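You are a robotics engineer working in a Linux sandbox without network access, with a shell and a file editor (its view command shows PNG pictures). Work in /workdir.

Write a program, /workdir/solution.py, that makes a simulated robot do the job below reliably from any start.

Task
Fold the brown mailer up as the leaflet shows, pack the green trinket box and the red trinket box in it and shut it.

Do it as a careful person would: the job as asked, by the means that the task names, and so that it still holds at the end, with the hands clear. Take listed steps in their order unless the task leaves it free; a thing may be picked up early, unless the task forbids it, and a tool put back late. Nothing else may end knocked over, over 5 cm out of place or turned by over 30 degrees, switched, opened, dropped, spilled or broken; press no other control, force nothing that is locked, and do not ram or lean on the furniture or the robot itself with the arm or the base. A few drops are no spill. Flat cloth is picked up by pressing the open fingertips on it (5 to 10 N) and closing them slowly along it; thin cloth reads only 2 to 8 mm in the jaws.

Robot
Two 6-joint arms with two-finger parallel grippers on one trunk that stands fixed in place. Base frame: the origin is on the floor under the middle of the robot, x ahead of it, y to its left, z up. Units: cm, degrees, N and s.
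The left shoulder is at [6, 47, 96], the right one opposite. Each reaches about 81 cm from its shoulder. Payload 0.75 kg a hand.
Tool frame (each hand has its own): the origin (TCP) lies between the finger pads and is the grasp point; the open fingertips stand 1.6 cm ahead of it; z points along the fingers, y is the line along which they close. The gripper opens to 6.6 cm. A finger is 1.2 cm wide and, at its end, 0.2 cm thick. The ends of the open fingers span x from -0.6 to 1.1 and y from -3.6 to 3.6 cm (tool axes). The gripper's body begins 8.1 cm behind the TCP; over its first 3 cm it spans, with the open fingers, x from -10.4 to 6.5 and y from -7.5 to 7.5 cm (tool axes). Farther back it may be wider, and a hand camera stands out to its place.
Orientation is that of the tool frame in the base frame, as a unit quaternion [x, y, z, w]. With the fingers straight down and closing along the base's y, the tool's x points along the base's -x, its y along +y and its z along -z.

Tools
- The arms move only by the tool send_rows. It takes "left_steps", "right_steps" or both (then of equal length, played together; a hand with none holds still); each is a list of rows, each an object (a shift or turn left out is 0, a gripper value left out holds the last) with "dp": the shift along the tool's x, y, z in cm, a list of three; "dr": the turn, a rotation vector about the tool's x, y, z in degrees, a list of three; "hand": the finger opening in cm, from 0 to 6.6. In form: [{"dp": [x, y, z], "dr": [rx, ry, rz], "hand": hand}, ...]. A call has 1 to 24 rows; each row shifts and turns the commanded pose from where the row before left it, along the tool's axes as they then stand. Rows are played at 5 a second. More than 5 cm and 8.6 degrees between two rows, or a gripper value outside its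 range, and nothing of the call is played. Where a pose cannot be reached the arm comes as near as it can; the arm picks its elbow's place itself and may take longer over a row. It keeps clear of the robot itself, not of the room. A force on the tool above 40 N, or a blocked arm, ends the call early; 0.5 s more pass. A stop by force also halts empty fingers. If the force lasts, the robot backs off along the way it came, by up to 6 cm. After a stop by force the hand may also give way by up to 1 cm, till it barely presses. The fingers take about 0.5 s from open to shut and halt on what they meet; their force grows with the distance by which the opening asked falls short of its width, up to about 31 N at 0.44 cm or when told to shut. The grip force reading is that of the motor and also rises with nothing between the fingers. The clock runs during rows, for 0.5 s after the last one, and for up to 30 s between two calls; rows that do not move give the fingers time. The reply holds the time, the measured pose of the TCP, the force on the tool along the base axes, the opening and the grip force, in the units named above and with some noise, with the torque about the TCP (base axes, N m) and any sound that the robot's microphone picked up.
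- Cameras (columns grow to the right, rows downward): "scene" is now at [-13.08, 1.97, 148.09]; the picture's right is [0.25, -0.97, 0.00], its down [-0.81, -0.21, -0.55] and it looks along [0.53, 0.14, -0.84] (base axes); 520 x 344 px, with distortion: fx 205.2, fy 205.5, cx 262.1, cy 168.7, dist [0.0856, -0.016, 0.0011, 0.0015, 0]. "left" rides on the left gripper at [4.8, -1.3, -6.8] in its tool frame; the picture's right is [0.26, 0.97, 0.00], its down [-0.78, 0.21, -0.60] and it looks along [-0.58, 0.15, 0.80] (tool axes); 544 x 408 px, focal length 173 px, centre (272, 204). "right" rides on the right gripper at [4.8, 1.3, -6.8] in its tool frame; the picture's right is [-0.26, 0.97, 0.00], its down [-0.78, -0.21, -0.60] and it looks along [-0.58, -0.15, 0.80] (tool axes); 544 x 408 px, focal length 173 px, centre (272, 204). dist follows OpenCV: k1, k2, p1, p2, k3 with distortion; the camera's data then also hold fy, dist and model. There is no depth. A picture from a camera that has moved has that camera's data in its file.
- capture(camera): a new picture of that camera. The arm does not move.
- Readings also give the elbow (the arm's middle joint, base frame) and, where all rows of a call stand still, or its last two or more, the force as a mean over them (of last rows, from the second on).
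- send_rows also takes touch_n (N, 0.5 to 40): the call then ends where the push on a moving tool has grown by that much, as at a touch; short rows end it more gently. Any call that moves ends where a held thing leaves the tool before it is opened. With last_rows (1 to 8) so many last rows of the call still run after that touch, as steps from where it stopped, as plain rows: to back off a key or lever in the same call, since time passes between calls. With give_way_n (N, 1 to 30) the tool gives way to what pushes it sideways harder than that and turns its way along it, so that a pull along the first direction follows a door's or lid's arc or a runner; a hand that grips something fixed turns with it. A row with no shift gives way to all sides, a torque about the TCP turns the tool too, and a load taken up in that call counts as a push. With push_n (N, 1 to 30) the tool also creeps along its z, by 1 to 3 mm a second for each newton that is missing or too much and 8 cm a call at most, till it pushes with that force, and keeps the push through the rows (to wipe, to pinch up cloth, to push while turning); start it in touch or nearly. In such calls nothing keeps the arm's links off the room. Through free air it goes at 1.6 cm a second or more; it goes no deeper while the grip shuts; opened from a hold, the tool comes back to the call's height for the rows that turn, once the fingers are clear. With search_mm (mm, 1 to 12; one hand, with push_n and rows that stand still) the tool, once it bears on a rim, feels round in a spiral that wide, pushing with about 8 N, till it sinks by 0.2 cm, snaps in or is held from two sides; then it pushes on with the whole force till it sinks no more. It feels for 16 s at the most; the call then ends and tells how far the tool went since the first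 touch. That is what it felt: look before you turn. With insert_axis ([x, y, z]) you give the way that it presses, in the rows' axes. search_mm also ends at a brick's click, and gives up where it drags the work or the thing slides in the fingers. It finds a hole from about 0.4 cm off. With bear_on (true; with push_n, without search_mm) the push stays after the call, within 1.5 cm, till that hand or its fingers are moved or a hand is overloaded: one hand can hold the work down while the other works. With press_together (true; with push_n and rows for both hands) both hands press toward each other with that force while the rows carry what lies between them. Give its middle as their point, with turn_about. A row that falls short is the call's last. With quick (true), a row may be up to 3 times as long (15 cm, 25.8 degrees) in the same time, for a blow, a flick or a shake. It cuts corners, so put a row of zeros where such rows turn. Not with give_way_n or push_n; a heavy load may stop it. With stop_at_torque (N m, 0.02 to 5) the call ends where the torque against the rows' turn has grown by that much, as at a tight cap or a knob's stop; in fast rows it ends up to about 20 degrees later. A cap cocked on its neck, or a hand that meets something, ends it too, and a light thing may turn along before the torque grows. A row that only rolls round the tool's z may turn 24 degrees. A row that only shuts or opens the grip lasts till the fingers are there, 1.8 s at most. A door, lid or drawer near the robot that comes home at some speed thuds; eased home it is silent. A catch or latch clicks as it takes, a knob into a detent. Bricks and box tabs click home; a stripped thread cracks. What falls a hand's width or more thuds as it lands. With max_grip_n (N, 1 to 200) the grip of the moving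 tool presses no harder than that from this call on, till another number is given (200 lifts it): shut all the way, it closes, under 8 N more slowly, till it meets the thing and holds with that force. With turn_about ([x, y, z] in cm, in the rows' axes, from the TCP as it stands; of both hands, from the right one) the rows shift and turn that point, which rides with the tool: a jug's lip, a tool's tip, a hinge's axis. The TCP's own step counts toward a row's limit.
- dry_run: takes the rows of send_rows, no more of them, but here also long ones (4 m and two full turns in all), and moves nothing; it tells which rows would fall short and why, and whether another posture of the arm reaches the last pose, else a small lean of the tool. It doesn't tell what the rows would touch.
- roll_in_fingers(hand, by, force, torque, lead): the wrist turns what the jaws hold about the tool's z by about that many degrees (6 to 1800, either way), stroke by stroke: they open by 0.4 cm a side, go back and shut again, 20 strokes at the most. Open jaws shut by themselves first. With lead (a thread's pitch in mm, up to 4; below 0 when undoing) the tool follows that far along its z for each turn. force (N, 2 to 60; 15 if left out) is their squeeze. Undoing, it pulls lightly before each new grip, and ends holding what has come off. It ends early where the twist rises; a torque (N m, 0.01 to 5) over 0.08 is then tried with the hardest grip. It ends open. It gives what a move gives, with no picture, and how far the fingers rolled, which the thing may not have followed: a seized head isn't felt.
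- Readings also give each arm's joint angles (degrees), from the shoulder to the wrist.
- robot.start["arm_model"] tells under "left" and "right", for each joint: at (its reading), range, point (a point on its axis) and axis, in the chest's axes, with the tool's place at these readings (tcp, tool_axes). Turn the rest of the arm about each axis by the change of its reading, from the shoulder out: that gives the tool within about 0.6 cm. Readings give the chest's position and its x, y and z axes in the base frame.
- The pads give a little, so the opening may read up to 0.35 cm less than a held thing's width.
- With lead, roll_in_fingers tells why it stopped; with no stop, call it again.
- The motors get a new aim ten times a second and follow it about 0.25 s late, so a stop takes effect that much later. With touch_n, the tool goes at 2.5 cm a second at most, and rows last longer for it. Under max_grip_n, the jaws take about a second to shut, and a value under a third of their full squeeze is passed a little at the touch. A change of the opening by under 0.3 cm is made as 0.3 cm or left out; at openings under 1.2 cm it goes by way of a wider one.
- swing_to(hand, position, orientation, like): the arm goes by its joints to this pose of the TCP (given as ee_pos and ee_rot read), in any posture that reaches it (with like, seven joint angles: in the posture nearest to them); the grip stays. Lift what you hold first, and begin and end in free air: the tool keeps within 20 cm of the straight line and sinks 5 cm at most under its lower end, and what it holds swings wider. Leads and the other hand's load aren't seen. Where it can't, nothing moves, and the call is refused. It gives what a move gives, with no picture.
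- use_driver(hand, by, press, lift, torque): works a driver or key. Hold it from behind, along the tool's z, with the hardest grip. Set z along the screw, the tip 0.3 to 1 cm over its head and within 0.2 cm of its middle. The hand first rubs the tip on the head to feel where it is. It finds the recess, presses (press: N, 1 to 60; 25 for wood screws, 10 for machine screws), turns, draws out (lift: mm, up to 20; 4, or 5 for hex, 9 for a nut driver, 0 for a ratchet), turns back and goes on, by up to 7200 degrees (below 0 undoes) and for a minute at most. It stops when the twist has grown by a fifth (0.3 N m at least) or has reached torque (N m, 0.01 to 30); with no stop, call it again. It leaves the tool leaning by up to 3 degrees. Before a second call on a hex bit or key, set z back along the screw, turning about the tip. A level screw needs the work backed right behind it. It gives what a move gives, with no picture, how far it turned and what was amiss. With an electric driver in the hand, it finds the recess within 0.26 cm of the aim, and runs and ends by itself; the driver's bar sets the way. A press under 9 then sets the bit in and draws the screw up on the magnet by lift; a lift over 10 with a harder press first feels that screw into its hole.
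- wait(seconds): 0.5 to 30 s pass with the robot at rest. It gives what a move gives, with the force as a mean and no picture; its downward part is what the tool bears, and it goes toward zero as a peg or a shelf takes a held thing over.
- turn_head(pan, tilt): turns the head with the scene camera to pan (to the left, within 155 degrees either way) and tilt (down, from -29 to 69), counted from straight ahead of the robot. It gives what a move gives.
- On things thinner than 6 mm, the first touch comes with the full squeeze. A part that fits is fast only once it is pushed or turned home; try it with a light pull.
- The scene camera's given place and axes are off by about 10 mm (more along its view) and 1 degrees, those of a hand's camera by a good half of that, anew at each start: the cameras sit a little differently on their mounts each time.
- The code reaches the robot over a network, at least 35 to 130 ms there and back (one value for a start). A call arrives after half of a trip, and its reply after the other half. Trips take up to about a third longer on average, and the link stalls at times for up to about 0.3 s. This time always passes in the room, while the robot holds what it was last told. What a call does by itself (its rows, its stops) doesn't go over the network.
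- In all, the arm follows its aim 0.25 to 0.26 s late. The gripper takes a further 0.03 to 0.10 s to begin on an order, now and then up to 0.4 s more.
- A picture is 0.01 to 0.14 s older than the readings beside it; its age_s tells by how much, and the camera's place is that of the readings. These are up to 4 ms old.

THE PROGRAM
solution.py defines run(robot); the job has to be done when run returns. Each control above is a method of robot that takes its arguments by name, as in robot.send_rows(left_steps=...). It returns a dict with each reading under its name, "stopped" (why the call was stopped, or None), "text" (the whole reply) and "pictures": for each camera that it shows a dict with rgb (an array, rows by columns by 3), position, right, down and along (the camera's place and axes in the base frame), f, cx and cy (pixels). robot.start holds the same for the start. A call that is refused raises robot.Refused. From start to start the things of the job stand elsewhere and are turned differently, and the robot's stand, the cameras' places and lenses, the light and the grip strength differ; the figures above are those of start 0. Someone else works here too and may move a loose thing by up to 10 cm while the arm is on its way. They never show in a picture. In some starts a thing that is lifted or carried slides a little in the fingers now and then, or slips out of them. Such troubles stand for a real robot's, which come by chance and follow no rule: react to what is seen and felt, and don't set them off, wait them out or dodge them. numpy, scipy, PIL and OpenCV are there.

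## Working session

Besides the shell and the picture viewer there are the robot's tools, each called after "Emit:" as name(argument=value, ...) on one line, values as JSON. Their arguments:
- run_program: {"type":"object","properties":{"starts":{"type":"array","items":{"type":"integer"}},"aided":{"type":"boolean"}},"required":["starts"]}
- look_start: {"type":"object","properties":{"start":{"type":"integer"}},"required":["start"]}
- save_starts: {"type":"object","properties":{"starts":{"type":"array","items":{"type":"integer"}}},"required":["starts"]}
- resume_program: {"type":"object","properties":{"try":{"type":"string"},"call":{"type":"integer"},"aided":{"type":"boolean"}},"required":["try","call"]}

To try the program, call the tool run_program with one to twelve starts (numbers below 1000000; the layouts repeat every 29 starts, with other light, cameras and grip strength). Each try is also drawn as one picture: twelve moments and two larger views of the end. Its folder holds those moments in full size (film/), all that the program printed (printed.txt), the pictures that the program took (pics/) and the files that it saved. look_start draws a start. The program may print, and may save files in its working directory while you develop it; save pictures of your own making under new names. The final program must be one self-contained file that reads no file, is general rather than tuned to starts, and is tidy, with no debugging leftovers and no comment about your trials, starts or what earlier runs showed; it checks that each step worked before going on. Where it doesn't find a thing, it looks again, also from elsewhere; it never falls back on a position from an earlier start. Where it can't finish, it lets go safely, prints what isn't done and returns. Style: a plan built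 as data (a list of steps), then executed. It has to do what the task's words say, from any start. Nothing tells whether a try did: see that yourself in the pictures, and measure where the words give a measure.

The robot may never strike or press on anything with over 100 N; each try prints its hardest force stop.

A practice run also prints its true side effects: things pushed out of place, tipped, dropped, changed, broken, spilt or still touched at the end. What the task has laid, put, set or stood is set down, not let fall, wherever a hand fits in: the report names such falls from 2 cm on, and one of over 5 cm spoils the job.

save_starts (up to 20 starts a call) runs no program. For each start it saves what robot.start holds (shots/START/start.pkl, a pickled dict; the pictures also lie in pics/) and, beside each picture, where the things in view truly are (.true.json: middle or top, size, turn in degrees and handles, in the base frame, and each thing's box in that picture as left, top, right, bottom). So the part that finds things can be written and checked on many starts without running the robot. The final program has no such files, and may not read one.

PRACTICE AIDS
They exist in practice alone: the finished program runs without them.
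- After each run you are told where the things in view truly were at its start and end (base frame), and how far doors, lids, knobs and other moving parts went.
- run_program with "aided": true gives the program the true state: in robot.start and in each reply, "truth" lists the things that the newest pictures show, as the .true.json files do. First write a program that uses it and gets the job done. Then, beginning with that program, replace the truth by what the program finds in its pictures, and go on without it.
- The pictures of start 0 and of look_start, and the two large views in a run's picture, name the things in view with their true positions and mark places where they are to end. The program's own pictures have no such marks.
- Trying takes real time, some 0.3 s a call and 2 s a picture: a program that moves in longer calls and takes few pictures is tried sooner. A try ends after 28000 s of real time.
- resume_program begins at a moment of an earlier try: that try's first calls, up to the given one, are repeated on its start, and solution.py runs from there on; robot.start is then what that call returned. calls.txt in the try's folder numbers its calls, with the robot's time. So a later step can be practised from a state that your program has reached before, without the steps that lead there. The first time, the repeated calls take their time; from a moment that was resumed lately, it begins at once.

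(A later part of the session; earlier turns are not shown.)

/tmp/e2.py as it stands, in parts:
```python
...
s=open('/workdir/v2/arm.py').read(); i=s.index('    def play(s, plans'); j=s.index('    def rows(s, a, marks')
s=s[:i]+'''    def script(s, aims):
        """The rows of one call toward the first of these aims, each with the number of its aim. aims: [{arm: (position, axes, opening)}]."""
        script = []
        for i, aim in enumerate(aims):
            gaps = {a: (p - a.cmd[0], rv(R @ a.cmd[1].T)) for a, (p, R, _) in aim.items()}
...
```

Emit:
run_program(starts=[0,3,5,6,8,10,11,13], aided=true)

```text
start 0: the program ran to its end; ended at 2023 s after 1163 calls; force stops 0; side effects: none; picture: runs/054_start0/film.png
truly, at the start (base frame, cm): brown mailer middle [32.0, 15.4, 74.1], turned -67.0 degrees; green trinket box middle [59.3, -14.6, 75.7], turned 26.0 degrees; brown mailer inside top [32.4, 15.5, 74.3], turned -67.0 degrees; red trinket box middle [66.0, -11.3, 75.7], turned 26.0 degrees; brown mailer back wall middle [39.7, 18.6, 74.1], turned to -0.0 degrees (shut 90.0, open 0.0); brown mailer left back ear middle [35.4, 28.2, 74.1], turned to 0.0 degrees (shut 90.0, open 0.0); brown mailer left outer wall middle [27.7, 25.5, 74.1], turned to -0.0 degrees (shut 90.0, open 0.0); brown mailer lid middle [47.2, 21.8, 74.1], turned to -0.0 degrees (shut 90.0, open 0.0); brown mailer left wall top middle [26.5, 28.2, 74.1], turned to 0.0 degrees (shut 90.0, open 0.0); brown mailer left lid wing middle [43.7, 30.3, 74.1], turned to 0.0 degrees (shut 90.0, open 0.0); brown mailer right back ear middle [43.7, 8.9, 74.1], turned to 0.0 degrees (shut 90.0, open 0.0); brown mailer front wall middle [24.4, 12.1, 74.1], turned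 to 0.0 degrees (shut 90.0, open 0.0); brown mailer left inner wall middle [25.4, 30.9, 74.1], turned to 0.0 degrees (shut 90.0, open 0.0); brown mailer right outer wall middle [36.4, 5.3, 74.1], turned to -0.0 degrees (shut 90.0, open 0.0); brown mailer right lid wing middle [50.9, 13.5, 74.1], turned to 0.0 degrees (shut 90.0, open 0.0); brown mailer right wall top middle [37.5, 2.5, 74.1], turned to 0.0 degrees (shut 90.0, open 0.0)
truly, at the end (base frame, cm): brown mailer middle [37.8, 3.1, 74.1], turned -86.0 degrees; green trinket box middle [37.9, 5.6, 75.4], turned 96.0 degrees; brown mailer inside top [38.2, 3.1, 74.3], turned -86.0 degrees; red trinket box middle [66.5, -11.0, 75.7], turned 26.0 degrees; brown mailer tuck flap middle [43.7, 3.6, 92.7], turned to -0.0 degrees (shut 90.0, open 0.0); brown mailer right lid wing middle [44.3, -5.5, 85.1], turned to 0.0 degrees (shut 90.0, open 0.0); brown mailer left lid wing middle [42.8, 12.6, 85.1], turned to 0.0 degrees (shut 90.0, open 0.0); brown mailer right wall top middle [38.4, -4.9, 79.5], turned to 88.2 degrees (shut 90.0, open 0.0); brown mailer lid middle [43.6, 3.6, 84.9], turned to -0.1 degrees (shut 90.0, open 0.0); brown mailer left wall top middle [37.2, 11.1, 79.5], turned to 88.5 degrees (shut 90.0, open 0.0); brown mailer right outer wall middle [38.4, -5.2, 76.8], turned to 89.5 degrees (shut 90.0, open 0.0); brown mailer right inner wall middle [38.4, -4.5, 76.9], turned to 91.0 degrees (shut 90.0, open 0.0); brown mailer left inner wall middle [37.2, 10.7, 76.9], turned to 90.7 degrees (shut 90.0, open 0.0); brown mailer left front ear middle [34.0, 10.8, 76.7], turned to 89.5 degrees (shut 90.0, open 0.0); brown mailer left outer wall middle [37.1, 11.4, 76.8], turned to 89.5 degrees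 (shut 90.0, open 0.0); brown mailer front wall middle [32.1, 2.7, 76.8], turned to 89.3 degrees (shut 90.0, open 0.0)
truly, parts that move: brown mailer back wall turns from 90 (shut) to 0 (open) degrees: -0 at the start, -0 to 92.5 on the way, 89.3 at the end; brown mailer left back ear turns from 90 (shut) to 0 (open) degrees: 0 at the start, 0 to 172 on the way, 89.5 at the end; brown mailer left outer wall turns from 90 (shut) to 0 (open) degrees: -0 at the start, -0.4 to 90.5 on the way, 89.5 at the end; brown mailer lid turns from 90 (shut) to 0 (open) degrees: -0 at the start, -0.3 to 0.1 on the way, -0.1 at the end; brown mailer left wall top turns from 90 (shut) to 0 (open) degrees: 0 at the start, 0 to 88.5 on the way, 88.5 at the end; brown mailer left lid wing turns from 90 (shut) to 0 (open) degrees: 0 at the start, 0 to 0 on the way, 0 at the end; brown mailer right back ear turns from 90 (shut) to 0 (open) degrees: 0 at the start, 0 to 172 on the way, 89.5 at the end; brown mailer front wall turns from 90 (shut) to 0 (open) degrees: 0 at the start, 0 to 147.4 on the way, 89.3 at the end

start 3: the program ran to its end; ended at 1236 s after 770 calls; force stops 0; side effects: none; picture: runs/054_start3/film.png
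truly, at the start (base frame, cm): brown mailer middle [33.3, 11.6, 74.1], turned -45.0 degrees; green trinket box middle [57.9, -15.1, 75.7], turned 42.0 degrees; brown mailer inside top [33.6, 11.9, 74.3], turned -45.0 degrees; red trinket box middle [63.4, -10.2, 75.7], turned 42.0 degrees; brown mailer left outer wall middle [25.5, 19.4, 74.1], turned to -0.0 degrees (shut 90.0, open 0.0); brown mailer left back ear middle [31.7, 24.8, 74.1], turned to 0.0 degrees (shut 90.0, open 0.0); brown mailer back wall middle [39.2, 17.5, 74.1], turned to -0.0 degrees (shut 90.0, open 0.0); brown mailer left wall top middle [23.4, 21.5, 74.1], turned to 0.0 degrees (shut 90.0, open 0.0); brown mailer left inner wall middle [21.3, 23.6, 74.1], turned to 0.0 degrees (shut 90.0, open 0.0); brown mailer left front ear middle [20.1, 13.2, 74.1], turned to -0.0 degrees (shut 90.0, open 0.0); brown mailer front wall middle [27.4, 5.8, 74.1], turned to 0.0 degrees (shut 90.0, open 0.0); brown mailer left lid wing middle [38.6, 29.8, 74.1], turned to 0.0 degrees (shut 90.0, open 0.0); brown mailer lid middle [44.9, 23.2, 74.1], turned to -0.0 degrees (shut 90.0, open 0.0); brown mailer right outer wall middle [41.1, 3.8, 74.1], turned to -0.0 degrees (shut 90.0, open 0.0); brown mailer right back ear middle [46.5, 10.0, 74.1], turned to 0.0 degrees (shut 90.0, open 0.0); brown mailer right front ear middle [34.9, -1.6, 74.1], turned to -0.0 degrees (shut 90.0, open 0.0)
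truly, at the end (base frame, cm): brown mailer middle [42.2, -1.7, 77.1], turned -124.0 degrees; brown mailer inside top [42.6, -1.9, 77.0], turned -124.0 degrees; red trinket box middle [63.4, -10.2, 75.7], turned 42.0 degrees; brown mailer right inner wall middle [39.2, -12.1, 82.6], turned to 70.3 degrees (shut 90.0, open 0.0); brown mailer left front ear middle [45.5, 5.9, 81.5], turned to 87.1 degrees (shut 90.0, open 0.0); brown mailer right wall top middle [37.3, -12.8, 80.8], turned to 14.3 degrees (shut 90.0, open 0.0); brown mailer right front ear middle [36.2, -7.6, 81.5], turned to 83.1 degrees (shut 90.0, open 0.0); brown mailer front wall middle [39.0, 0.5, 82.5], turned to 80.3 degrees (shut 90.0, open 0.0); brown mailer right outer wall middle [37.4, -10.6, 78.8], turned to 49.3 degrees (shut 90.0, open 0.0); brown mailer left outer wall middle [48.4, 7.4, 77.2], turned to 0.5 degrees (shut 90.0, open 0.0); brown mailer left wall top middle [50.1, 9.8, 77.2], turned to 0.8 degrees (shut 90.0, open 0.0); brown mailer right back ear middle [43.0, -12.3, 77.1], turned to 83.0 degrees (shut 90.0, open 0.0); brown mailer left back ear middle [52.4, 1.5, 77.2], turned to 80.8 degrees (shut 90.0, open 0.0); brown mailer left inner wall middle [51.8, 12.2, 77.3], turned to 1.0 degrees (shut 90.0, open 0.0); brown mailer right lid wing middle [49.8, -17.9, 76.7], turned to 0.1 degrees (shut 90.0, open 0.0); brown mailer back wall middle [48.3, -5.8, 74.8], turned to 45.8 degrees (shut 90.0, open 0.0)
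truly, parts that move: brown mailer left outer wall turns from 90 (shut) to 0 (open) degrees: -0 at the start, -0 to 8.5 on the way, 0.5 at the end; brown mailer left back ear turns from 90 (shut) to 0 (open) degrees: 0 at the start, 0 to 172 on the way, 80.8 at the end; brown mailer back wall turns from 90 (shut) to 0 (open) degrees: -0 at the start, -0 to 92.5 on the way, 45.8 at the end; brown mailer left wall top turns from 90 (shut) to 0 (open) degrees: 0 at the start, 0 to 4 on the way, 0.8 at the end; brown mailer left inner wall turns from 90 (shut) to 0 (open) degrees: 0 at the start, -0.1 to 3.4 on the way, 1 at the end; brown mailer left front ear turns from 90 (shut) to 0 (open) degrees: -0 at the start, -31.2 to 172 on the way, 87.1 at the end; brown mailer front wall turns from 90 (shut) to 0 (open) degrees: 0 at the start, 0 to 148.5 on the way, 80.3 at the end; brown mailer left lid wing turns from 90 (shut) to 0 (open) degrees: 0 at the start, 0 to 0 on the way, 0 at the end

start 5: the program ran to its end; ended at 716 s after 399 calls; force stops 0; side effects: none; picture: runs/054_start5/film.png
truly, at the start (base frame, cm): brown mailer middle [41.3, 10.9, 74.1], turned -22.0 degrees; green trinket box middle [66.8, -14.4, 75.7], turned -135.0 degrees; brown mailer inside top [41.5, 11.2, 74.3], turned -22.0 degrees; red trinket box middle [61.5, -19.6, 75.7], turned -135.0 degrees; brown mailer left back ear middle [34.7, 22.4, 74.1], turned to 0.0 degrees (shut 90.0, open 0.0); brown mailer back wall middle [44.5, 18.6, 74.1], turned to -0.0 degrees (shut 90.0, open 0.0); brown mailer left outer wall middle [31.1, 15.0, 74.1], turned to -0.0 degrees (shut 90.0, open 0.0); brown mailer left wall top middle [28.4, 16.1, 74.1], turned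 to 0.0 degrees (shut 90.0, open 0.0); brown mailer left lid wing middle [39.1, 29.6, 74.1], turned to 0.0 degrees (shut 90.0, open 0.0); brown mailer left inner wall middle [25.7, 17.2, 74.1], turned to 0.0 degrees (shut 90.0, open 0.0); brown mailer lid middle [47.5, 26.1, 74.1], turned to -0.0 degrees (shut 90.0, open 0.0); brown mailer left front ear middle [28.6, 7.2, 74.1], turned to -0.0 degrees (shut 90.0, open 0.0); brown mailer front wall middle [38.2, 3.2, 74.1], turned to 0.0 degrees (shut 90.0, open 0.0); brown mailer right back ear middle [54.1, 14.5, 74.1], turned to 0.0 degrees (shut 90.0, open 0.0); brown mailer tuck flap middle [50.4, 33.3, 74.1], turned to -0.0 degrees (shut 90.0, open 0.0); brown mailer right lid wing middle [56.0, 22.8, 74.1], turned to 0.0 degrees (shut 90.0, open 0.0)
truly, at the end (base frame, cm): brown mailer middle [43.1, 10.0, 74.1], turned -61.0 degrees; green trinket box middle [66.8, -14.4, 75.7], turned -135.0 degrees; brown mailer inside top [43.4, 10.1, 74.3], turned -61.0 degrees; red trinket box middle [61.5, -19.6, 75.7], turned -135.0 degrees; brown mailer right front ear middle [40.9, -3.1, 74.2], turned to 0.0 degrees (shut 90.0, open 0.0); brown mailer right outer wall middle [48.3, 0.3, 74.2], turned to 0.0 degrees (shut 90.0, open 0.0); brown mailer right wall top middle [49.8, -2.3, 74.2], turned to -0.0 degrees (shut 90.0, open 0.0); brown mailer right inner wall middle [51.2, -4.9, 74.2], turned to -0.0 degrees (shut 90.0, open 0.0); brown mailer front wall middle [35.8, 6.0, 74.2], turned to 0.0 degrees (shut 90.0, open 0.0); brown mailer left front ear middle [30.9, 15.2, 74.2], turned to 0.0 degrees (shut 90.0, open 0.0); brown mailer right back ear middle [55.3, 4.7, 74.2], turned to 0.0 degrees (shut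 90.0, open 0.0); brown mailer left outer wall middle [37.8, 19.6, 74.2], turned to 0.1 degrees (shut 90.0, open 0.0); brown mailer left wall top middle [36.4, 22.2, 74.2], turned to 0.3 degrees (shut 90.0, open 0.0); brown mailer left inner wall middle [35.0, 24.8, 74.2], turned to -0.0 degrees (shut 90.0, open 0.0); brown mailer back wall middle [50.4, 13.9, 74.2], turned to 0.0 degrees (shut 90.0, open 0.0); brown mailer left back ear middle [45.3, 23.0, 74.2], turned to 0.1 degrees (shut 90.0, open 0.0)
truly, parts that move: brown mailer left back ear turns from 90 (shut) to 0 (open) degrees: 0 at the start, 0 to 0.1 on the way, 0.1 at the end; brown mailer back wall turns from 90 (shut) to 0 (open) degrees: -0 at the start, -0 to 0.1 on the way, 0 at the end; brown mailer left outer wall turns from 90 (shut) to 0 (open) degrees: -0 at the start, -0 to 0.2 on the way, 0.1 at the end; brown mailer left wall top turns from 90 (shut) to 0 (open) degrees: 0 at the start, 0 to 0.4 on the way, 0.3 at the end; brown mailer left lid wing turns from 90 (shut) to 0 (open) degrees: 0 at the start, 0 to 0.1 on the way, 0 at the end; brown mailer left inner wall turns from 90 (shut) to 0 (open) degrees: 0 at the start, 0 to 0 on the way, -0 at the end; brown mailer lid turns from 90 (shut) to 0 (open) degrees: -0 at the start, -0 to -0 on the way, -0 at the end; brown mailer left front ear turns from 90 (shut) to 0 (open) degrees: -0 at the start, -0 to 0.1 on the way, 0 at the end

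start 6: the program ran to its end; ended at 496 s after 326 calls; force stops 0; side effects: none; picture: runs/054_start6/film.png
truly, at the start (base frame, cm): brown mailer middle [33.3, 14.7, 74.1], turned -78.0 degrees; green trinket box middle [63.8, -10.4, 75.7], turned -176.0 degrees; brown mailer inside top [33.7, 14.8, 74.3], turned -78.0 degrees; red trinket box middle [56.5, -10.9, 75.7], turned -176.0 degrees; brown mailer front wall middle [25.2, 13.0, 74.1], turned to 0.0 degrees (shut 90.0, open 0.0); brown mailer back wall middle [41.5, 16.3, 74.1], turned to -0.0 degrees (shut 90.0, open 0.0); brown mailer left outer wall middle [31.1, 25.4, 74.1], turned to -0.0 degrees (shut 90.0, open 0.0); brown mailer left front ear middle [23.2, 23.3, 74.1], turned to -0.0 degrees (shut 90.0, open 0.0); brown mailer right outer wall middle [35.5, 3.9, 74.1], turned to -0.0 degrees (shut 90.0, open 0.0); brown mailer left wall top middle [30.5, 28.4, 74.1], turned to 0.0 degrees (shut 90.0, open 0.0); brown mailer right front ear middle [27.4, 2.8, 74.1], turned to -0.0 degrees (shut 90.0, open 0.0); brown mailer left back ear middle [39.2, 26.6, 74.1], turned to 0.0 degrees (shut 90.0, open 0.0); brown mailer right back ear middle [43.4, 6.1, 74.1], turned to 0.0 degrees (shut 90.0, open 0.0); brown mailer right wall top middle [36.1, 1.0, 74.1], turned to 0.0 degrees (shut 90.0, open 0.0); brown mailer left inner wall middle [29.9, 31.2, 74.1], turned to 0.0 degrees (shut 90.0, open 0.0); brown mailer lid middle [49.4, 18.0, 74.1], turned to -0.0 degrees (shut 90.0, open 0.0)
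truly, at the end (base frame, cm): brown mailer middle [39.4, 11.3, 74.2], turned -75.0 degrees; green trinket box middle [63.8, -10.4, 75.7], turned -176.0 degrees; brown mailer inside top [39.7, 11.4, 74.3], turned -75.0 degrees; red trinket box middle [56.5, -10.9, 75.7], turned -176.0 degrees; brown mailer left front ear middle [28.8, 19.3, 74.2], turned to 0.1 degrees (shut 90.0, open 0.0); brown mailer right front ear middle [34.1, -0.9, 74.2], turned to 0.0 degrees (shut 90.0, open 0.0); brown mailer left outer wall middle [36.5, 21.9, 74.2], turned to 0.4 degrees (shut 90.0, open 0.0); brown mailer right outer wall middle [42.2, 0.6, 74.2], turned to 0.1 degrees (shut 90.0, open 0.0); brown mailer left wall top middle [35.8, 24.8, 74.2], turned to 0.6 degrees (shut 90.0, open 0.0); brown mailer right wall top middle [42.9, -2.2, 74.2], turned to -0.0 degrees (shut 90.0, open 0.0); brown mailer front wall middle [31.4, 9.2, 74.2], turned to 0.0 degrees (shut 90.0, open 0.0); brown mailer left inner wall middle [35.0, 27.6, 74.2], turned to -0.0 degrees (shut 90.0, open 0.0); brown mailer right inner wall middle [43.7, -5.1, 74.2], turned to -0.0 degrees (shut 90.0, open 0.0); brown mailer left back ear middle [44.6, 23.5, 74.2], turned to 0.3 degrees (shut 90.0, open 0.0); brown mailer right back ear middle [49.9, 3.3, 74.2], turned to 0.1 degrees (shut 90.0, open 0.0); brown mailer back wall middle [47.4, 13.4, 74.2], turned to 0.0 degrees (shut 90.0, open 0.0)
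truly, parts that move: brown mailer front wall turns from 90 (shut) to 0 (open) degrees: 0 at the start, 0 to 13.1 on the way, 0 at the end; brown mailer back wall turns from 90 (shut) to 0 (open) degrees: -0 at the start, -0 to 0.2 on the way, 0 at the end; brown mailer left outer wall turns from 90 (shut) to 0 (open) degrees: -0 at the start, -0.1 to 0.5 on the way, 0.4 at the end; brown mailer left front ear turns from 90 (shut) to 0 (open) degrees: -0 at the start, -0 to 0.1 on the way, 0.1 at the end; brown mailer right outer wall turns from 90 (shut) to 0 (open) degrees: -0 at the start, -0 to 0.1 on the way, 0.1 at the end; brown mailer left wall top turns from 90 (shut) to 0 (open) degrees: 0 at the start, 0 to 1 on the way, 0.6 at the end; brown mailer right front ear turns from 90 (shut) to 0 (open) degrees: -0 at the start, -0.1 to -0 on the way, 0 at the end; brown mailer left back ear turns from 90 (shut) to 0 (open) degrees: 0 at the start, 0 to 0.3 on the way, 0.3 at the end

start 8: the program ran to its end; ended at 1678 s after 1008 calls; force stops 0; side effects: none; picture: runs/054_start8/film.png
truly, at the start (base frame, cm): brown mailer middle [34.6, 15.9, 74.1], turned -57.0 degrees; green trinket box middle [59.7, -7.7, 75.7], turned -73.0 degrees; brown mailer inside top [35.0, 16.1, 74.3], turned -57.0 degrees; red trinket box middle [61.9, -14.8, 75.7], turned -73.0 degrees; brown mailer back wall middle [41.6, 20.4, 74.1], turned to -0.0 degrees (shut 90.0, open 0.0); brown mailer left back ear middle [35.9, 29.1, 74.1], turned to 0.0 degrees (shut 90.0, open 0.0); brown mailer left outer wall middle [28.7, 25.1, 74.1], turned to -0.0 degrees (shut 90.0, open 0.0); brown mailer left wall top middle [27.1, 27.7, 74.1], turned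 to 0.0 degrees (shut 90.0, open 0.0); brown mailer front wall middle [27.7, 11.4, 74.1], turned to 0.0 degrees (shut 90.0, open 0.0); brown mailer lid middle [48.5, 24.8, 74.1], turned to -0.0 degrees (shut 90.0, open 0.0); brown mailer left lid wing middle [43.7, 32.5, 74.1], turned to 0.0 degrees (shut 90.0, open 0.0); brown mailer left inner wall middle [25.5, 30.1, 74.1], turned to 0.0 degrees (shut 90.0, open 0.0); brown mailer left front ear middle [22.1, 20.3, 74.1], turned to -0.0 degrees (shut 90.0, open 0.0); brown mailer right back ear middle [47.2, 11.5, 74.1], turned to 0.0 degrees (shut 90.0, open 0.0); brown mailer right outer wall middle [40.6, 6.6, 74.1], turned to -0.0 degrees (shut 90.0, open 0.0); brown mailer right lid wing middle [53.5, 17.2, 74.1], turned to 0.0 degrees (shut 90.0, open 0.0)
truly, at the end (base frame, cm): brown mailer middle [39.3, 9.7, 74.1], turned -53.0 degrees; green trinket box middle [59.7, -7.7, 75.7], turned -73.0 degrees; brown mailer inside top [39.6, 10.0, 74.3], turned -53.0 degrees; red trinket box middle [61.9, -14.8, 75.7], turned -73.0 degrees; brown mailer left front ear middle [31.5, 14.0, 77.1], turned to 88.6 degrees (shut 90.0, open 0.0); brown mailer right inner wall middle [45.5, 1.3, 80.8], turned to 83.0 degrees (shut 90.0, open 0.0); brown mailer right front ear middle [41.2, 1.0, 77.1], turned to 85.5 degrees (shut 90.0, open 0.0); brown mailer left back ear middle [39.1, 19.6, 77.7], turned to 88.5 degrees (shut 90.0, open 0.0); brown mailer front wall middle [34.3, 6.1, 76.7], turned to 78.9 degrees (shut 90.0, open 0.0); brown mailer right wall top middle [46.4, 0.2, 78.5], turned to -4.3 degrees (shut 90.0, open 0.0); brown mailer left outer wall middle [32.7, 18.6, 74.2], turned to 0.0 degrees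 (shut 90.0, open 0.0); brown mailer left lid wing middle [44.8, 25.2, 81.7], turned to -0.7 degrees (shut 90.0, open 0.0); brown mailer left wall top middle [31.0, 21.0, 74.2], turned to 0.5 degrees (shut 90.0, open 0.0); brown mailer right outer wall middle [45.3, 1.7, 76.2], turned to 50.9 degrees (shut 90.0, open 0.0); brown mailer left inner wall middle [29.2, 23.3, 74.2], turned to 0.6 degrees (shut 90.0, open 0.0); brown mailer lid middle [50.1, 17.8, 81.6], turned to -0.5 degrees (shut 90.0, open 0.0)
truly, parts that move: brown mailer back wall turns from 90 (shut) to 0 (open) degrees: -0 at the start, -0.1 to 92.5 on the way, 43.9 at the end; brown mailer left back ear turns from 90 (shut) to 0 (open) degrees: 0 at the start, 0 to 172 on the way, 88.5 at the end; brown mailer left outer wall turns from 90 (shut) to 0 (open) degrees: -0 at the start, -0 to 7.3 on the way, 0 at the end; brown mailer left wall top turns from 90 (shut) to 0 (open) degrees: 0 at the start, -0.3 to 3.4 on the way, 0.5 at the end; brown mailer front wall turns from 90 (shut) to 0 (open) degrees: 0 at the start, 0 to 147.3 on the way, 78.9 at the end; brown mailer lid turns from 90 (shut) to 0 (open) degrees: -0 at the start, -2.9 to -0 on the way, -0.5 at the end; brown mailer left lid wing turns from 90 (shut) to 0 (open) degrees: 0 at the start, -1.7 to 0.2 on the way, -0.7 at the end; brown mailer left inner wall turns from 90 (shut) to 0 (open) degrees: 0 at the start, -0.2 to 2.8 on the way, 0.6 at the end

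start 10: the program ran to its end; ended at 1959 s after 1301 calls; force stops 0; side effects: none; picture: runs/054_start10/film.png
truly, at the start (base frame, cm): brown mailer middle [26.1, 15.5, 74.1], turned -33.0 degrees; green trinket box middle [63.5, 7.5, 75.7], turned -127.0 degrees; brown mailer inside top [26.3, 15.8, 74.3], turned -33.0 degrees; red trinket box middle [59.1, 1.5, 75.7], turned -127.0 degrees; brown mailer right lid wing middle [42.8, 24.4, 74.1], turned to 0.0 degrees (shut 90.0, open 0.0); brown mailer tuck flap middle [39.3, 35.8, 74.1], turned to -0.0 degrees (shut 90.0, open 0.0); brown mailer lid middle [35.1, 29.3, 74.1], turned to -0.0 degrees (shut 90.0, open 0.0); mailer leaflet middle [67.9, 39.0, 87.3], turned -62.0 degrees; brown mailer right back ear middle [39.3, 16.6, 74.1], turned to 0.0 degrees (shut 90.0, open 0.0); brown mailer back wall middle [30.6, 22.5, 74.1], turned to -0.0 degrees (shut 90.0, open 0.0); brown mailer left lid wing middle [27.5, 34.3, 74.1], turned to 0.0 degrees (shut 90.0, open 0.0); brown mailer right front ear middle [30.4, 2.9, 74.1], turned to -0.0 degrees (shut 90.0, open 0.0); brown mailer front wall middle [21.6, 8.6, 74.1], turned to -0.0 degrees (shut 90.0, open 0.0); brown mailer right wall top middle [37.8, 7.8, 74.1], turned to 0.0 degrees (shut 90.0, open 0.0); brown mailer right outer wall middle [35.3, 9.5, 74.1], turned to -0.0 degrees (shut 90.0, open 0.0); brown mailer right inner wall middle [40.3, 6.2, 74.1], turned to 0.0 degrees (shut 90.0, open 0.0)
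truly, at the end (base frame, cm): brown mailer middle [43.6, 6.6, 74.1], turned -61.0 degrees; green trinket box middle [41.1, 10.7, 75.4], turned -64.0 degrees; red trinket box middle [45.8, 3.0, 75.4], turned -61.0 degrees; brown mailer tuck flap middle [38.6, 3.8, 85.9], turned to 32.4 degrees (shut 90.0, open 0.0); brown mailer left lid wing middle [39.9, 12.9, 81.1], turned to 88.7 degrees (shut 90.0, open 0.0); brown mailer right lid wing middle [47.0, 0.3, 81.1], turned to 92.3 degrees (shut 90.0, open 0.0); brown mailer left wall top middle [39.7, 13.6, 79.5], turned to 89.0 degrees (shut 90.0, open 0.0); brown mailer right wall top middle [47.5, -0.4, 79.5], turned to 89.8 degrees (shut 90.0, open 0.0); brown mailer lid middle [44.5, 7.1, 82.6], turned to 53.7 degrees (shut 90.0, open 0.0); brown mailer left outer wall middle [39.5, 13.9, 76.8], turned to 89.5 degrees (shut 90.0, open 0.0); brown mailer right outer wall middle [47.7, -0.7, 76.8], turned to 89.5 degrees (shut 90.0, open 0.0); brown mailer right inner wall middle [47.3, -0.1, 76.9], turned to 89.4 degrees (shut 90.0, open 0.0); brown mailer front wall middle [38.7, 3.8, 76.8], turned to 90.1 degrees (shut 90.0, open 0.0); brown mailer back wall middle [48.5, 9.3, 76.8], turned to 91.1 degrees (shut 90.0, open 0.0); goods board middle [61.6, 4.7, 74.3], turned -127.0 degrees; mailer leaflet middle [67.9, 39.0, 87.3], turned -62.0 degrees
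truly, parts that move: brown mailer right lid wing turns from 90 (shut) to 0 (open) degrees: 0 at the start, 0 to 172 on the way, 92.3 at the end; brown mailer tuck flap turns from 90 (shut) to 0 (open) degrees: -0 at the start, -2 to 77.3 on the way, 32.4 at the end; brown mailer lid turns from 90 (shut) to 0 (open) degrees: -0 at the start, -1.6 to 86.9 on the way, 53.7 at the end; brown mailer right back ear turns from 90 (shut) to 0 (open) degrees: 0 at the start, 0 to 172 on the way, 89.5 at the end; brown mailer back wall turns from 90 (shut) to 0 (open) degrees: -0 at the start, -0.1 to 92.5 on the way, 91.1 at the end; brown mailer left lid wing turns from 90 (shut) to 0 (open) degrees: 0 at the start, -0.3 to 172 on the way, 88.7 at the end; brown mailer right front ear turns from 90 (shut) to 0 (open) degrees: -0 at the start, -43.7 to 166.5 on the way, 89.5 at the end; brown mailer front wall turns from 90 (shut) to 0 (open) degrees: -0 at the start, -0 to 151.4 on the way, 90.1 at the end

start 11: the program ran to its end; ended at 525 s after 337 calls; force stops 0; side effects: none; picture: runs/054_start11/film.png
truly, at the start (base frame, cm): brown mailer middle [37.5, 11.5, 74.1], turned -34.0 degrees; green trinket box middle [59.0, -14.1, 75.7], turned 93.0 degrees; brown mailer inside top [37.7, 11.9, 74.3], turned -34.0 degrees; red trinket box middle [58.6, -6.7, 75.7], turned 93.0 degrees; brown mailer left back ear middle [33.4, 24.2, 74.1], turned to 0.0 degrees (shut 90.0, open 0.0); brown mailer back wall middle [42.1, 18.4, 74.1], turned to -0.0 degrees (shut 90.0, open 0.0); brown mailer left outer wall middle [28.4, 17.7, 74.1], turned to -0.0 degrees (shut 90.0, open 0.0); brown mailer left lid wing middle [39.2, 30.4, 74.1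], turned to 0.0 degrees (shut 90.0, open 0.0); brown mailer left wall top middle [25.9, 19.4, 74.1], turned to 0.0 degrees (shut 90.0, open 0.0); brown mailer lid middle [46.7, 25.2, 74.1], turned to -0.0 degrees (shut 90.0, open 0.0); brown mailer left inner wall middle [23.4, 21.0, 74.1], turned to 0.0 degrees (shut 90.0, open 0.0); brown mailer front wall middle [32.9, 4.7, 74.1], turned to 0.0 degrees (shut 90.0, open 0.0); brown mailer left front ear middle [24.2, 10.6, 74.1], turned to -0.0 degrees (shut 90.0, open 0.0); brown mailer right front ear middle [41.6, -1.1, 74.1], turned to -0.0 degrees (shut 90.0, open 0.0); brown mailer right back ear middle [50.7, 12.5, 74.1], turned to 0.0 degrees (shut 90.0, open 0.0); brown mailer tuck flap middle [51.0, 31.6, 74.1], turned to -0.0 degrees (shut 90.0, open 0.0)
truly, at the end (base frame, cm): brown mailer middle [40.0, 9.3, 74.2], turned -72.0 degrees; green trinket box middle [60.5, -16.0, 75.7], turned 101.0 degrees; brown mailer inside top [40.4, 9.4, 74.3], turned -72.0 degrees; red trinket box middle [59.1, -8.8, 75.7], turned 101.0 degrees; brown mailer right front ear middle [35.4, -3.2, 74.2], turned to 0.0 degrees (shut 90.0, open 0.0); brown mailer right outer wall middle [43.4, -1.2, 74.2], turned to 0.0 degrees (shut 90.0, open 0.0); brown mailer left wall top middle [35.7, 22.6, 74.2], turned to 0.3 degrees (shut 90.0, open 0.0); brown mailer left inner wall middle [34.8, 25.4, 74.2], turned to -0.0 degrees (shut 90.0, open 0.0); brown mailer left outer wall middle [36.6, 19.7, 74.2], turned to 0.0 degrees (shut 90.0, open 0.0); brown mailer right wall top middle [44.3, -4.1, 74.2], turned to 0.0 degrees (shut 90.0, open 0.0); brown mailer front wall middle [32.1, 6.7, 74.2], turned to 0.0 degrees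 (shut 90.0, open 0.0); brown mailer left front ear middle [29.0, 16.7, 74.2], turned to 0.1 degrees (shut 90.0, open 0.0); brown mailer right inner wall middle [45.2, -6.8, 74.2], turned to -0.0 degrees (shut 90.0, open 0.0); brown mailer left back ear middle [44.6, 21.7, 74.2], turned to 0.1 degrees (shut 90.0, open 0.0); brown mailer right back ear middle [51.0, 1.8, 74.2], turned to 0.1 degrees (shut 90.0, open 0.0); brown mailer back wall middle [47.9, 11.8, 74.2], turned to 0.0 degrees (shut 90.0, open 0.0)
truly, parts that move: brown mailer left back ear turns from 90 (shut) to 0 (open) degrees: 0 at the start, 0 to 0.1 on the way, 0.1 at the end; brown mailer back wall turns from 90 (shut) to 0 (open) degrees: -0 at the start, -0 to 0.1 on the way, 0 at the end; brown mailer left outer wall turns from 90 (shut) to 0 (open) degrees: -0 at the start, -0 to -0 on the way, 0 at the end; brown mailer left lid wing turns from 90 (shut) to 0 (open) degrees: 0 at the start, 0 to 0.1 on the way, 0.1 at the end; brown mailer left wall top turns from 90 (shut) to 0 (open) degrees: 0 at the start, 0 to 0.4 on the way, 0.3 at the end; brown mailer lid turns from 90 (shut) to 0 (open) degrees: -0 at the start, -0 to -0 on the way, -0 at the end; brown mailer left inner wall turns from 90 (shut) to 0 (open) degrees: 0 at the start, 0 to 0 on the way, -0 at the end; brown mailer front wall turns from 90 (shut) to 0 (open) degrees: 0 at the start, 0 to 12.5 on the way, 0 at the end

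start 13: the program ran to its end; ended at 1471 s after 873 calls; force stops 0; side effects: none; picture: runs/054_start13/film.png
truly, at the start (base frame, cm): brown mailer middle [33.9, 19.2, 74.1], turned -46.0 degrees; green trinket box middle [61.9, -10.4, 75.7], turned 100.0 degrees; brown mailer inside top [34.2, 19.5, 74.3], turned -46.0 degrees; red trinket box middle [60.7, -3.2, 75.7], turned 100.0 degrees; brown mailer back wall middle [39.9, 25.0, 74.1], turned to -0.0 degrees (shut 90.0, open 0.0); brown mailer left back ear middle [32.5, 32.4, 74.1], turned to 0.0 degrees (shut 90.0, open 0.0); brown mailer left outer wall middle [26.3, 27.1, 74.1], turned to -0.0 degrees (shut 90.0, open 0.0); brown mailer front wall middle [28.0, 13.4, 74.1], turned to 0.0 degrees (shut 90.0, open 0.0); brown mailer right back ear middle [47.1, 17.4, 74.1], turned to 0.0 degrees (shut 90.0, open 0.0); brown mailer right outer wall middle [41.6, 11.3, 74.1], turned to -0.0 degrees (shut 90.0, open 0.0); brown mailer lid middle [45.7, 30.6, 74.1], turned to -0.0 degrees (shut 90.0, open 0.0); brown mailer left wall top middle [24.2, 29.2, 74.1], turned to 0.0 degrees (shut 90.0, open 0.0); brown mailer left front ear middle [20.8, 21.0, 74.1], turned to -0.0 degrees (shut 90.0, open 0.0); brown mailer right wall top middle [43.7, 9.1, 74.1], turned to 0.0 degrees (shut 90.0, open 0.0); brown mailer left lid wing middle [39.4, 37.3, 74.1], turned to 0.0 degrees (shut 90.0, open 0.0); brown mailer right front ear middle [35.3, 6.0, 74.1], turned to -0.0 degrees (shut 90.0, open 0.0)
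truly, at the end (base frame, cm): brown mailer middle [37.1, 3.1, 74.1], turned -76.0 degrees; green trinket box middle [37.0, 5.9, 75.4], turned 108.0 degrees; brown mailer inside top [37.5, 3.2, 74.3], turned -76.0 degrees; red trinket box middle [60.7, -3.2, 75.7], turned 100.0 degrees; brown mailer tuck flap middle [42.8, 4.6, 92.7], turned to 0.2 degrees (shut 90.0, open 0.0); brown mailer left lid wing middle [40.5, 13.4, 85.1], turned to 0.3 degrees (shut 90.0, open 0.0); brown mailer right lid wing middle [44.9, -4.3, 85.1], turned to 0.3 degrees (shut 90.0, open 0.0); brown mailer lid middle [42.7, 4.5, 84.9], turned to -0.2 degrees (shut 90.0, open 0.0); brown mailer left wall top middle [35.2, 10.9, 79.4], turned to 91.5 degrees (shut 90.0, open 0.0); brown mailer right wall top middle [39.0, -4.7, 79.5], turned to 90.3 degrees (shut 90.0, open 0.0); brown mailer left outer wall middle [35.1, 11.2, 76.8], turned to 89.5 degrees (shut 90.0, open 0.0); brown mailer left inner wall middle [35.3, 10.6, 76.8], turned to 87.8 degrees (shut 90.0, open 0.0); brown mailer left front ear middle [32.1, 10.1, 76.7], turned to 89.5 degrees (shut 90.0, open 0.0); brown mailer right outer wall middle [39.1, -5.0, 76.8], turned to 89.5 degrees (shut 90.0, open 0.0); brown mailer right inner wall middle [38.9, -4.3, 76.8], turned to 89.0 degrees (shut 90.0, open 0.0); brown mailer right front ear middle [35.9, -5.4, 76.7], turned to 89.5 degrees (shut 90.0, open 0.0)
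truly, parts that move: brown mailer back wall turns from 90 (shut) to 0 (open) degrees: -0 at the start, -0.1 to 92.5 on the way, 89.3 at the end; brown mailer left back ear turns from 90 (shut) to 0 (open) degrees: 0 at the start, 0 to 172 on the way, 89.5 at the end; brown mailer left outer wall turns from 90 (shut) to 0 (open) degrees: -0 at the start, -0 to 90.5 on the way, 89.5 at the end; brown mailer front wall turns from 90 (shut) to 0 (open) degrees: 0 at the start, -0.1 to 150.2 on the way, 89.3 at the end; brown mailer right back ear turns from 90 (shut) to 0 (open) degrees: 0 at the start, 0 to 172 on the way, 89.5 at the end; brown mailer right outer wall turns from 90 (shut) to 0 (open) degrees: -0 at the start, -0 to 91.1 on the way, 89.5 at the end; brown mailer lid turns from 90 (shut) to 0 (open) degrees: -0 at the start, -0.6 to 0.1 on the way, -0.2 at the end; brown mailer left wall top turns from 90 (shut) to 0 (open) degrees: 0 at the start, -0.1 to 99.5 on the way, 91.5 at the end
```

```bash
cd /workdir; cat > s2.sh <<'EOF'
#!/bin/bash
# terse summary: steps (count) and troubles
for d in /workdir/runs/$1*; do echo "--- $(basename $d)"; python3 - $d <<'PY'
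import sys,re
out=[];last=None
for l in open(sys.argv[1]+'/out.txt'):
    l=re.sub(' +',' ',l.strip())
    if l.startswith('##'):
        a=l.split(); key=''.join(x[0] for x in a[1:-1] if x not in('the','a'))[:5]
        out.append('%s@%s'%(a[1]+'-'+key[1:],a[-1]) if key!=last else '+'+a[-1]); last=key
    elif re.match('TROUBLE|NOROOM|GIVE|MOVED|HELD|\w*Error',l): out.append('{%s}'%l.replace('TROUBLE ','').replace('there is ','')[:48])
    elif l.startswith('END'): out.append(l)
    elif l.startswith('place') and not out[-1].endswith('P'): out[-1]+='P'
    elif 'WRONG' in l: out.append('<%s>'%l.split('fit')[1].replace('WRONG','').strip()[:60])
print(' '.join(out))
PY
done
EOF
chmod +x s2.sh; ./s2.sh 054
```

```text
--- 054_start0
lift-fwot@56P +79 +117 raise-fw@155 lift-beah@197 crease-te@233 raise-bw@273 fold-rbei@314P +330 fold-rfei@362 fold-lfei@404 lift-rsfo@441 raise-row@473 roll-riwo@507 {NOROOM no room for the hand} +536P +556 <0.0 0.0 -0.2 [174, 183, 185] F+7 rt+18 ri-16> press-rwh@602 +618 lift-lsfo@638 +669 {NOROOM no room for the hand} +686 {NOROOM no room for the hand} +702 +739 {NOROOM no room for the hand} +755 {NOROOM no room for the hand} +771 {NOROOM no room for the hand} +787 {NOROOM no room for the hand} +803 {NOROOM no room for the hand} +820 {NOROOM no room for the hand} +840 {NOROOM no room for the hand} +860 {NOROOM no room for the hand} +877 {NOROOM no room for the hand} raise-low@894 roll-liwo@935 press-lwh@973 pack-ftb@987 pack-stb@1029 {NOROOM no room for the hand} +1037 {NOROOM no room for the hand} +1046 {NOROOM no room for the hand} +1055 {NOROOM no room for the hand} +1064 {NOROOM no room for the hand} +1073 {NOROOM no room for the hand} +1082 {NOROOM no room for the hand} +1091 {NOROOM no room for the hand} +1100 {NOROOM no room for the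 hand} +1109 {NOROOM no room for the hand} +1118 {NOROOM no room for the hand} +1127 {NOROOM no room for the hand} +1136 {NOROOM no room for the hand} +1145 {NOROOM no room for the hand} +1154 {NOROOM no room for the hand} +1163 {GIVE UP could not pack the second trinket box} END calls 1164 real 2396 s cpu 475 s
--- 054_start10
lift-fwot@53P +80 +115 +152 raise-fw@189 lift-beah@227 crease-te@267 raise-bw@305 fold-rbei@346P +367 fold-rfei@401 fold-lfei@444 lift-rsfo@481 raise-row@516 roll-riwo@546 <-0.1 -0.3 0.2 [115, 184, 240] F+7 rt+14 ri-13> press-rwh@598 lift-lsfo@613P +633 +665 raise-low@693 roll-liwo@727 press-lwh@770 pack-ftb@785 {stopped in row 1 (left hand): the arm was blocke} +809 {the green trinket box is nowhere to be seen} +862 pack-stb@869 fold-llw@908 fold-rlw@947 fold-tf@990 tuck-li@1020 <-0.1 0.0 0.8 [243, 298, 248] T-6 lw+20 rw+7> +1060 <0.0 0.1 -0.7 [220, 239, 206] T-5 lw+21 rw+6> +1095 <0.0 0.0 -0.1 [225, 230, 174] T-6 lw+21 rw+6> +1136 <-0.1 0.0 0.7 [207, 172, 168] lw+21 rw+7> +1178 <0.1 0.0 0.0 [193, 172, 208] lw+21 rw+6> +1220 <0.0 0.0 -0.3 [215, 208, 190] lw+20 rw+6> +1263 <0.0 0.0 0.3 [218, 195, 169] lw+20 rw+6> +1301 {GIVE UP could not tuck the lid in} END calls 1302 real 2374 s cpu 275 s
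--- 054_start11
lift-fwot@54P +84P +102P +127 +160 +194 +231 +264 +300 +337 {GIVE UP could not lift the front wall off the ta} END calls 338 real 723 s cpu 82 s
--- 054_start13
lift-fwot@55P +83 +116 +153 raise-fw@188 lift-beah@224 crease-te@263 raise-bw@299 fold-rbei@339P +358 fold-rfei@391 fold-lfei@431 lift-rsfo@474 raise-row@507 roll-riwo@539 press-rwh@592 lift-lsfo@604 raise-low@638 roll-liwo@672 press-lwh@708 pack-ftb@724 pack-stb@759 {NOROOM no room for the hand} +766 {NOROOM no room for the hand} +773 {NOROOM no room for the hand} +781 {NOROOM no room for the hand} +790 {NOROOM no room for the hand} +797 {NOROOM no room for the hand} +806 {NOROOM no room for the hand} +815 {NOROOM no room for the hand} +824 {NOROOM no room for the hand} +831 {NOROOM no room for the hand} +838 {NOROOM no room for the hand} +845 {NOROOM no room for the hand} +852 {NOROOM no room for the hand} +859 {NOROOM no room for the hand} +866 {NOROOM no room for the hand} +873 {GIVE UP could not pack the second trinket box} END calls 874 real 1858 s cpu 306 s
--- 054_start3
lift-fwot@53P +80 +116 +152 +192 raise-fw@233 lift-beah@275 crease-te@308 raise-bw@344 fold-rbei@386P +405 fold-rfei@437 fold-lfei@480 lift-rsfo@516 raise-row@553 roll-riwo@595 <0.0 -0.1 -0.3 [162, 152, 220] F+7 rt+20 ri-16> press-rwh@644 <-0.3 0.0 -0.4 [117, 154, 170] F+7 L+3 rt+20 ri-15> +657 <-0.2 0.0 0.5 [140, 166, 173] F+7 L+7 rt+20 ri-15> +670 <-0.1 0.0 -0.2 [147, 168, 168] F+7 B-7 L+7 rt+19 ri-14> lift-lsfo@686P <-0.3 0.1 -0.3 [185, 57, 194] F+15 B-8 L+10 T+4 lbe-3 lo+9 rb> roll-riwo@708 <0.6 -0.1 0.6 [34, 43, 202] F+15 B-5 L+7 lo+5 lw+3 rbe+7 ri-2> <0.8 1.7 1.8 [65, 157, 56] F+28 B-37 L+6 T+3 lbe+22 lo+4 rfe+> <3.5 -1.3 0.2 [41, 126, 78] F-7 B-46 L+10 T+4 lfe-4 lbe+22 lo> <4.2 -1.6 0.8 [47, 39, 155] F-24 B-46 L+4 T+6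 lbe+29 rfe+8 rb> {GIVE UP the mailer does not look as it should} END calls 771 real 1583 s cpu 245 s
--- 054_start5
lift-fwot@53P +80P +108P +135P +158P +178P +198 +239 +276 +316 +356 +399 {GIVE UP could not lift the front wall off the ta} END calls 400 real 891 s cpu 107 s
--- 054_start6
lift-fwot@54P +78 +115 +149 +180 +217 +255 +291 {the finger missed the edge} +326 {GIVE UP could not lift the front wall off the ta} END calls 327 real 655 s cpu 60 s
--- 054_start8
lift-fwot@56P +82 +118 +157 raise-fw@198 lift-beah@241 crease-te@271 raise-bw@307 fold-rbei@346P +368 fold-rfei@405 fold-lfei@445 lift-rsfo@490 raise-row@522 roll-riwo@558 <0.0 0.0 -0.4 [188, 157, 186] ro-4 rt+27 ri-26> +609 <0.1 -0.2 -0.2 [75, 131, 157] ri-26> <1.1 0.5 4.9 [47, 56, 99] F-19 B+10 rbe+12 ro-4 rt+55 ri-51 r> raise-fw@661P <0.2 0.0 0.5 [165, 213, 140] rbe+8 ro-4 rt+52 ri-54> +684P {NOROOM no room for both hands} <0.0 0.0 0.0 [175, 199, 136] rbe+6 ro-4 rt+53 ri-53> +689P {NOROOM no room for both hands} <0.0 0.0 0.0 [182, 200, 139] ro-4 rt+53 ri-53> +694P {NOROOM no room for both hands} <-0.1 0.0 -0.1 [182, 218, 134] rfe-4 ro-4 rt+53 ri-53> roll-riwo@700 <0.1 0.0 0.5 [63, 171, 118] ri-54> {the right hand is held up} <-0.2 0.0 0.3 [172, 166, 111] rfe-4 rbe-4 ro-5 rt+46 ri-45> +736 <0.2 0.1 0.1 [129, 200, 192] ro-5 rt+57 ri-55> +790 <0.2 0.1 0.1 [12, 107, 117] F-3 ri-54 rw+3> <2.0 -2.3 11.5 [55, 25, 62] F+23 L+4 lbe-24 lw-5 rbe+18 ro+19> <-0.1 -0.1 -0.6 [144, 128, 80] ro-8 rt+77 ri-71> +847 {NOROOM no room for both hands} <0.0 0.0 -0.1 [160, 94, 70] ro-7 rt+76 ri-72> +852P <-0.1 0.0 0.5 [165, 194, 184] ro-7 rt+76 ri-72> +874 <0.1 -0.1 -0.1 [66, 153, 125] ri-72> <0.0 0.0 -0.1 [161, 166, 159] rfe-3 rbe-6 ro-7 rt+50 ri-49> +925 <0.1 0.0 0.2 [73, 130, 131] rbe-6 ri-49> <3.0 0.2 8.4 [26, 42, 65] F-34 lfe-22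 lbe-14 lo+9 ro+17 rt+87> raise-fw@980P <0.1 -0.1 -0.3 [136, 194, 150] lbe-3 lo+5 lw+3 rfe+5 ro-4 rt+> roll-riwo@1008 {GIVE UP could not roll the right inner wall over} END calls 1009 real 2221 s cpu 394 s<stdin>:8: SyntaxWarning: invalid escape sequence '\w'
<stdin>:8: SyntaxWarning: invalid escape sequence '\w'
<stdin>:8: SyntaxWarning: invalid escape sequence '\w'
<stdin>:8: SyntaxWarning: invalid escape sequence '\w'
<stdin>:8: SyntaxWarning: invalid escape sequence '\w'
<stdin>:8: SyntaxWarning: invalid escape sequence '\w'
<stdin>:8: SyntaxWarning: invalid escape sequence '\w'
<stdin>:8: SyntaxWarning: invalid escape sequence '\w'
```

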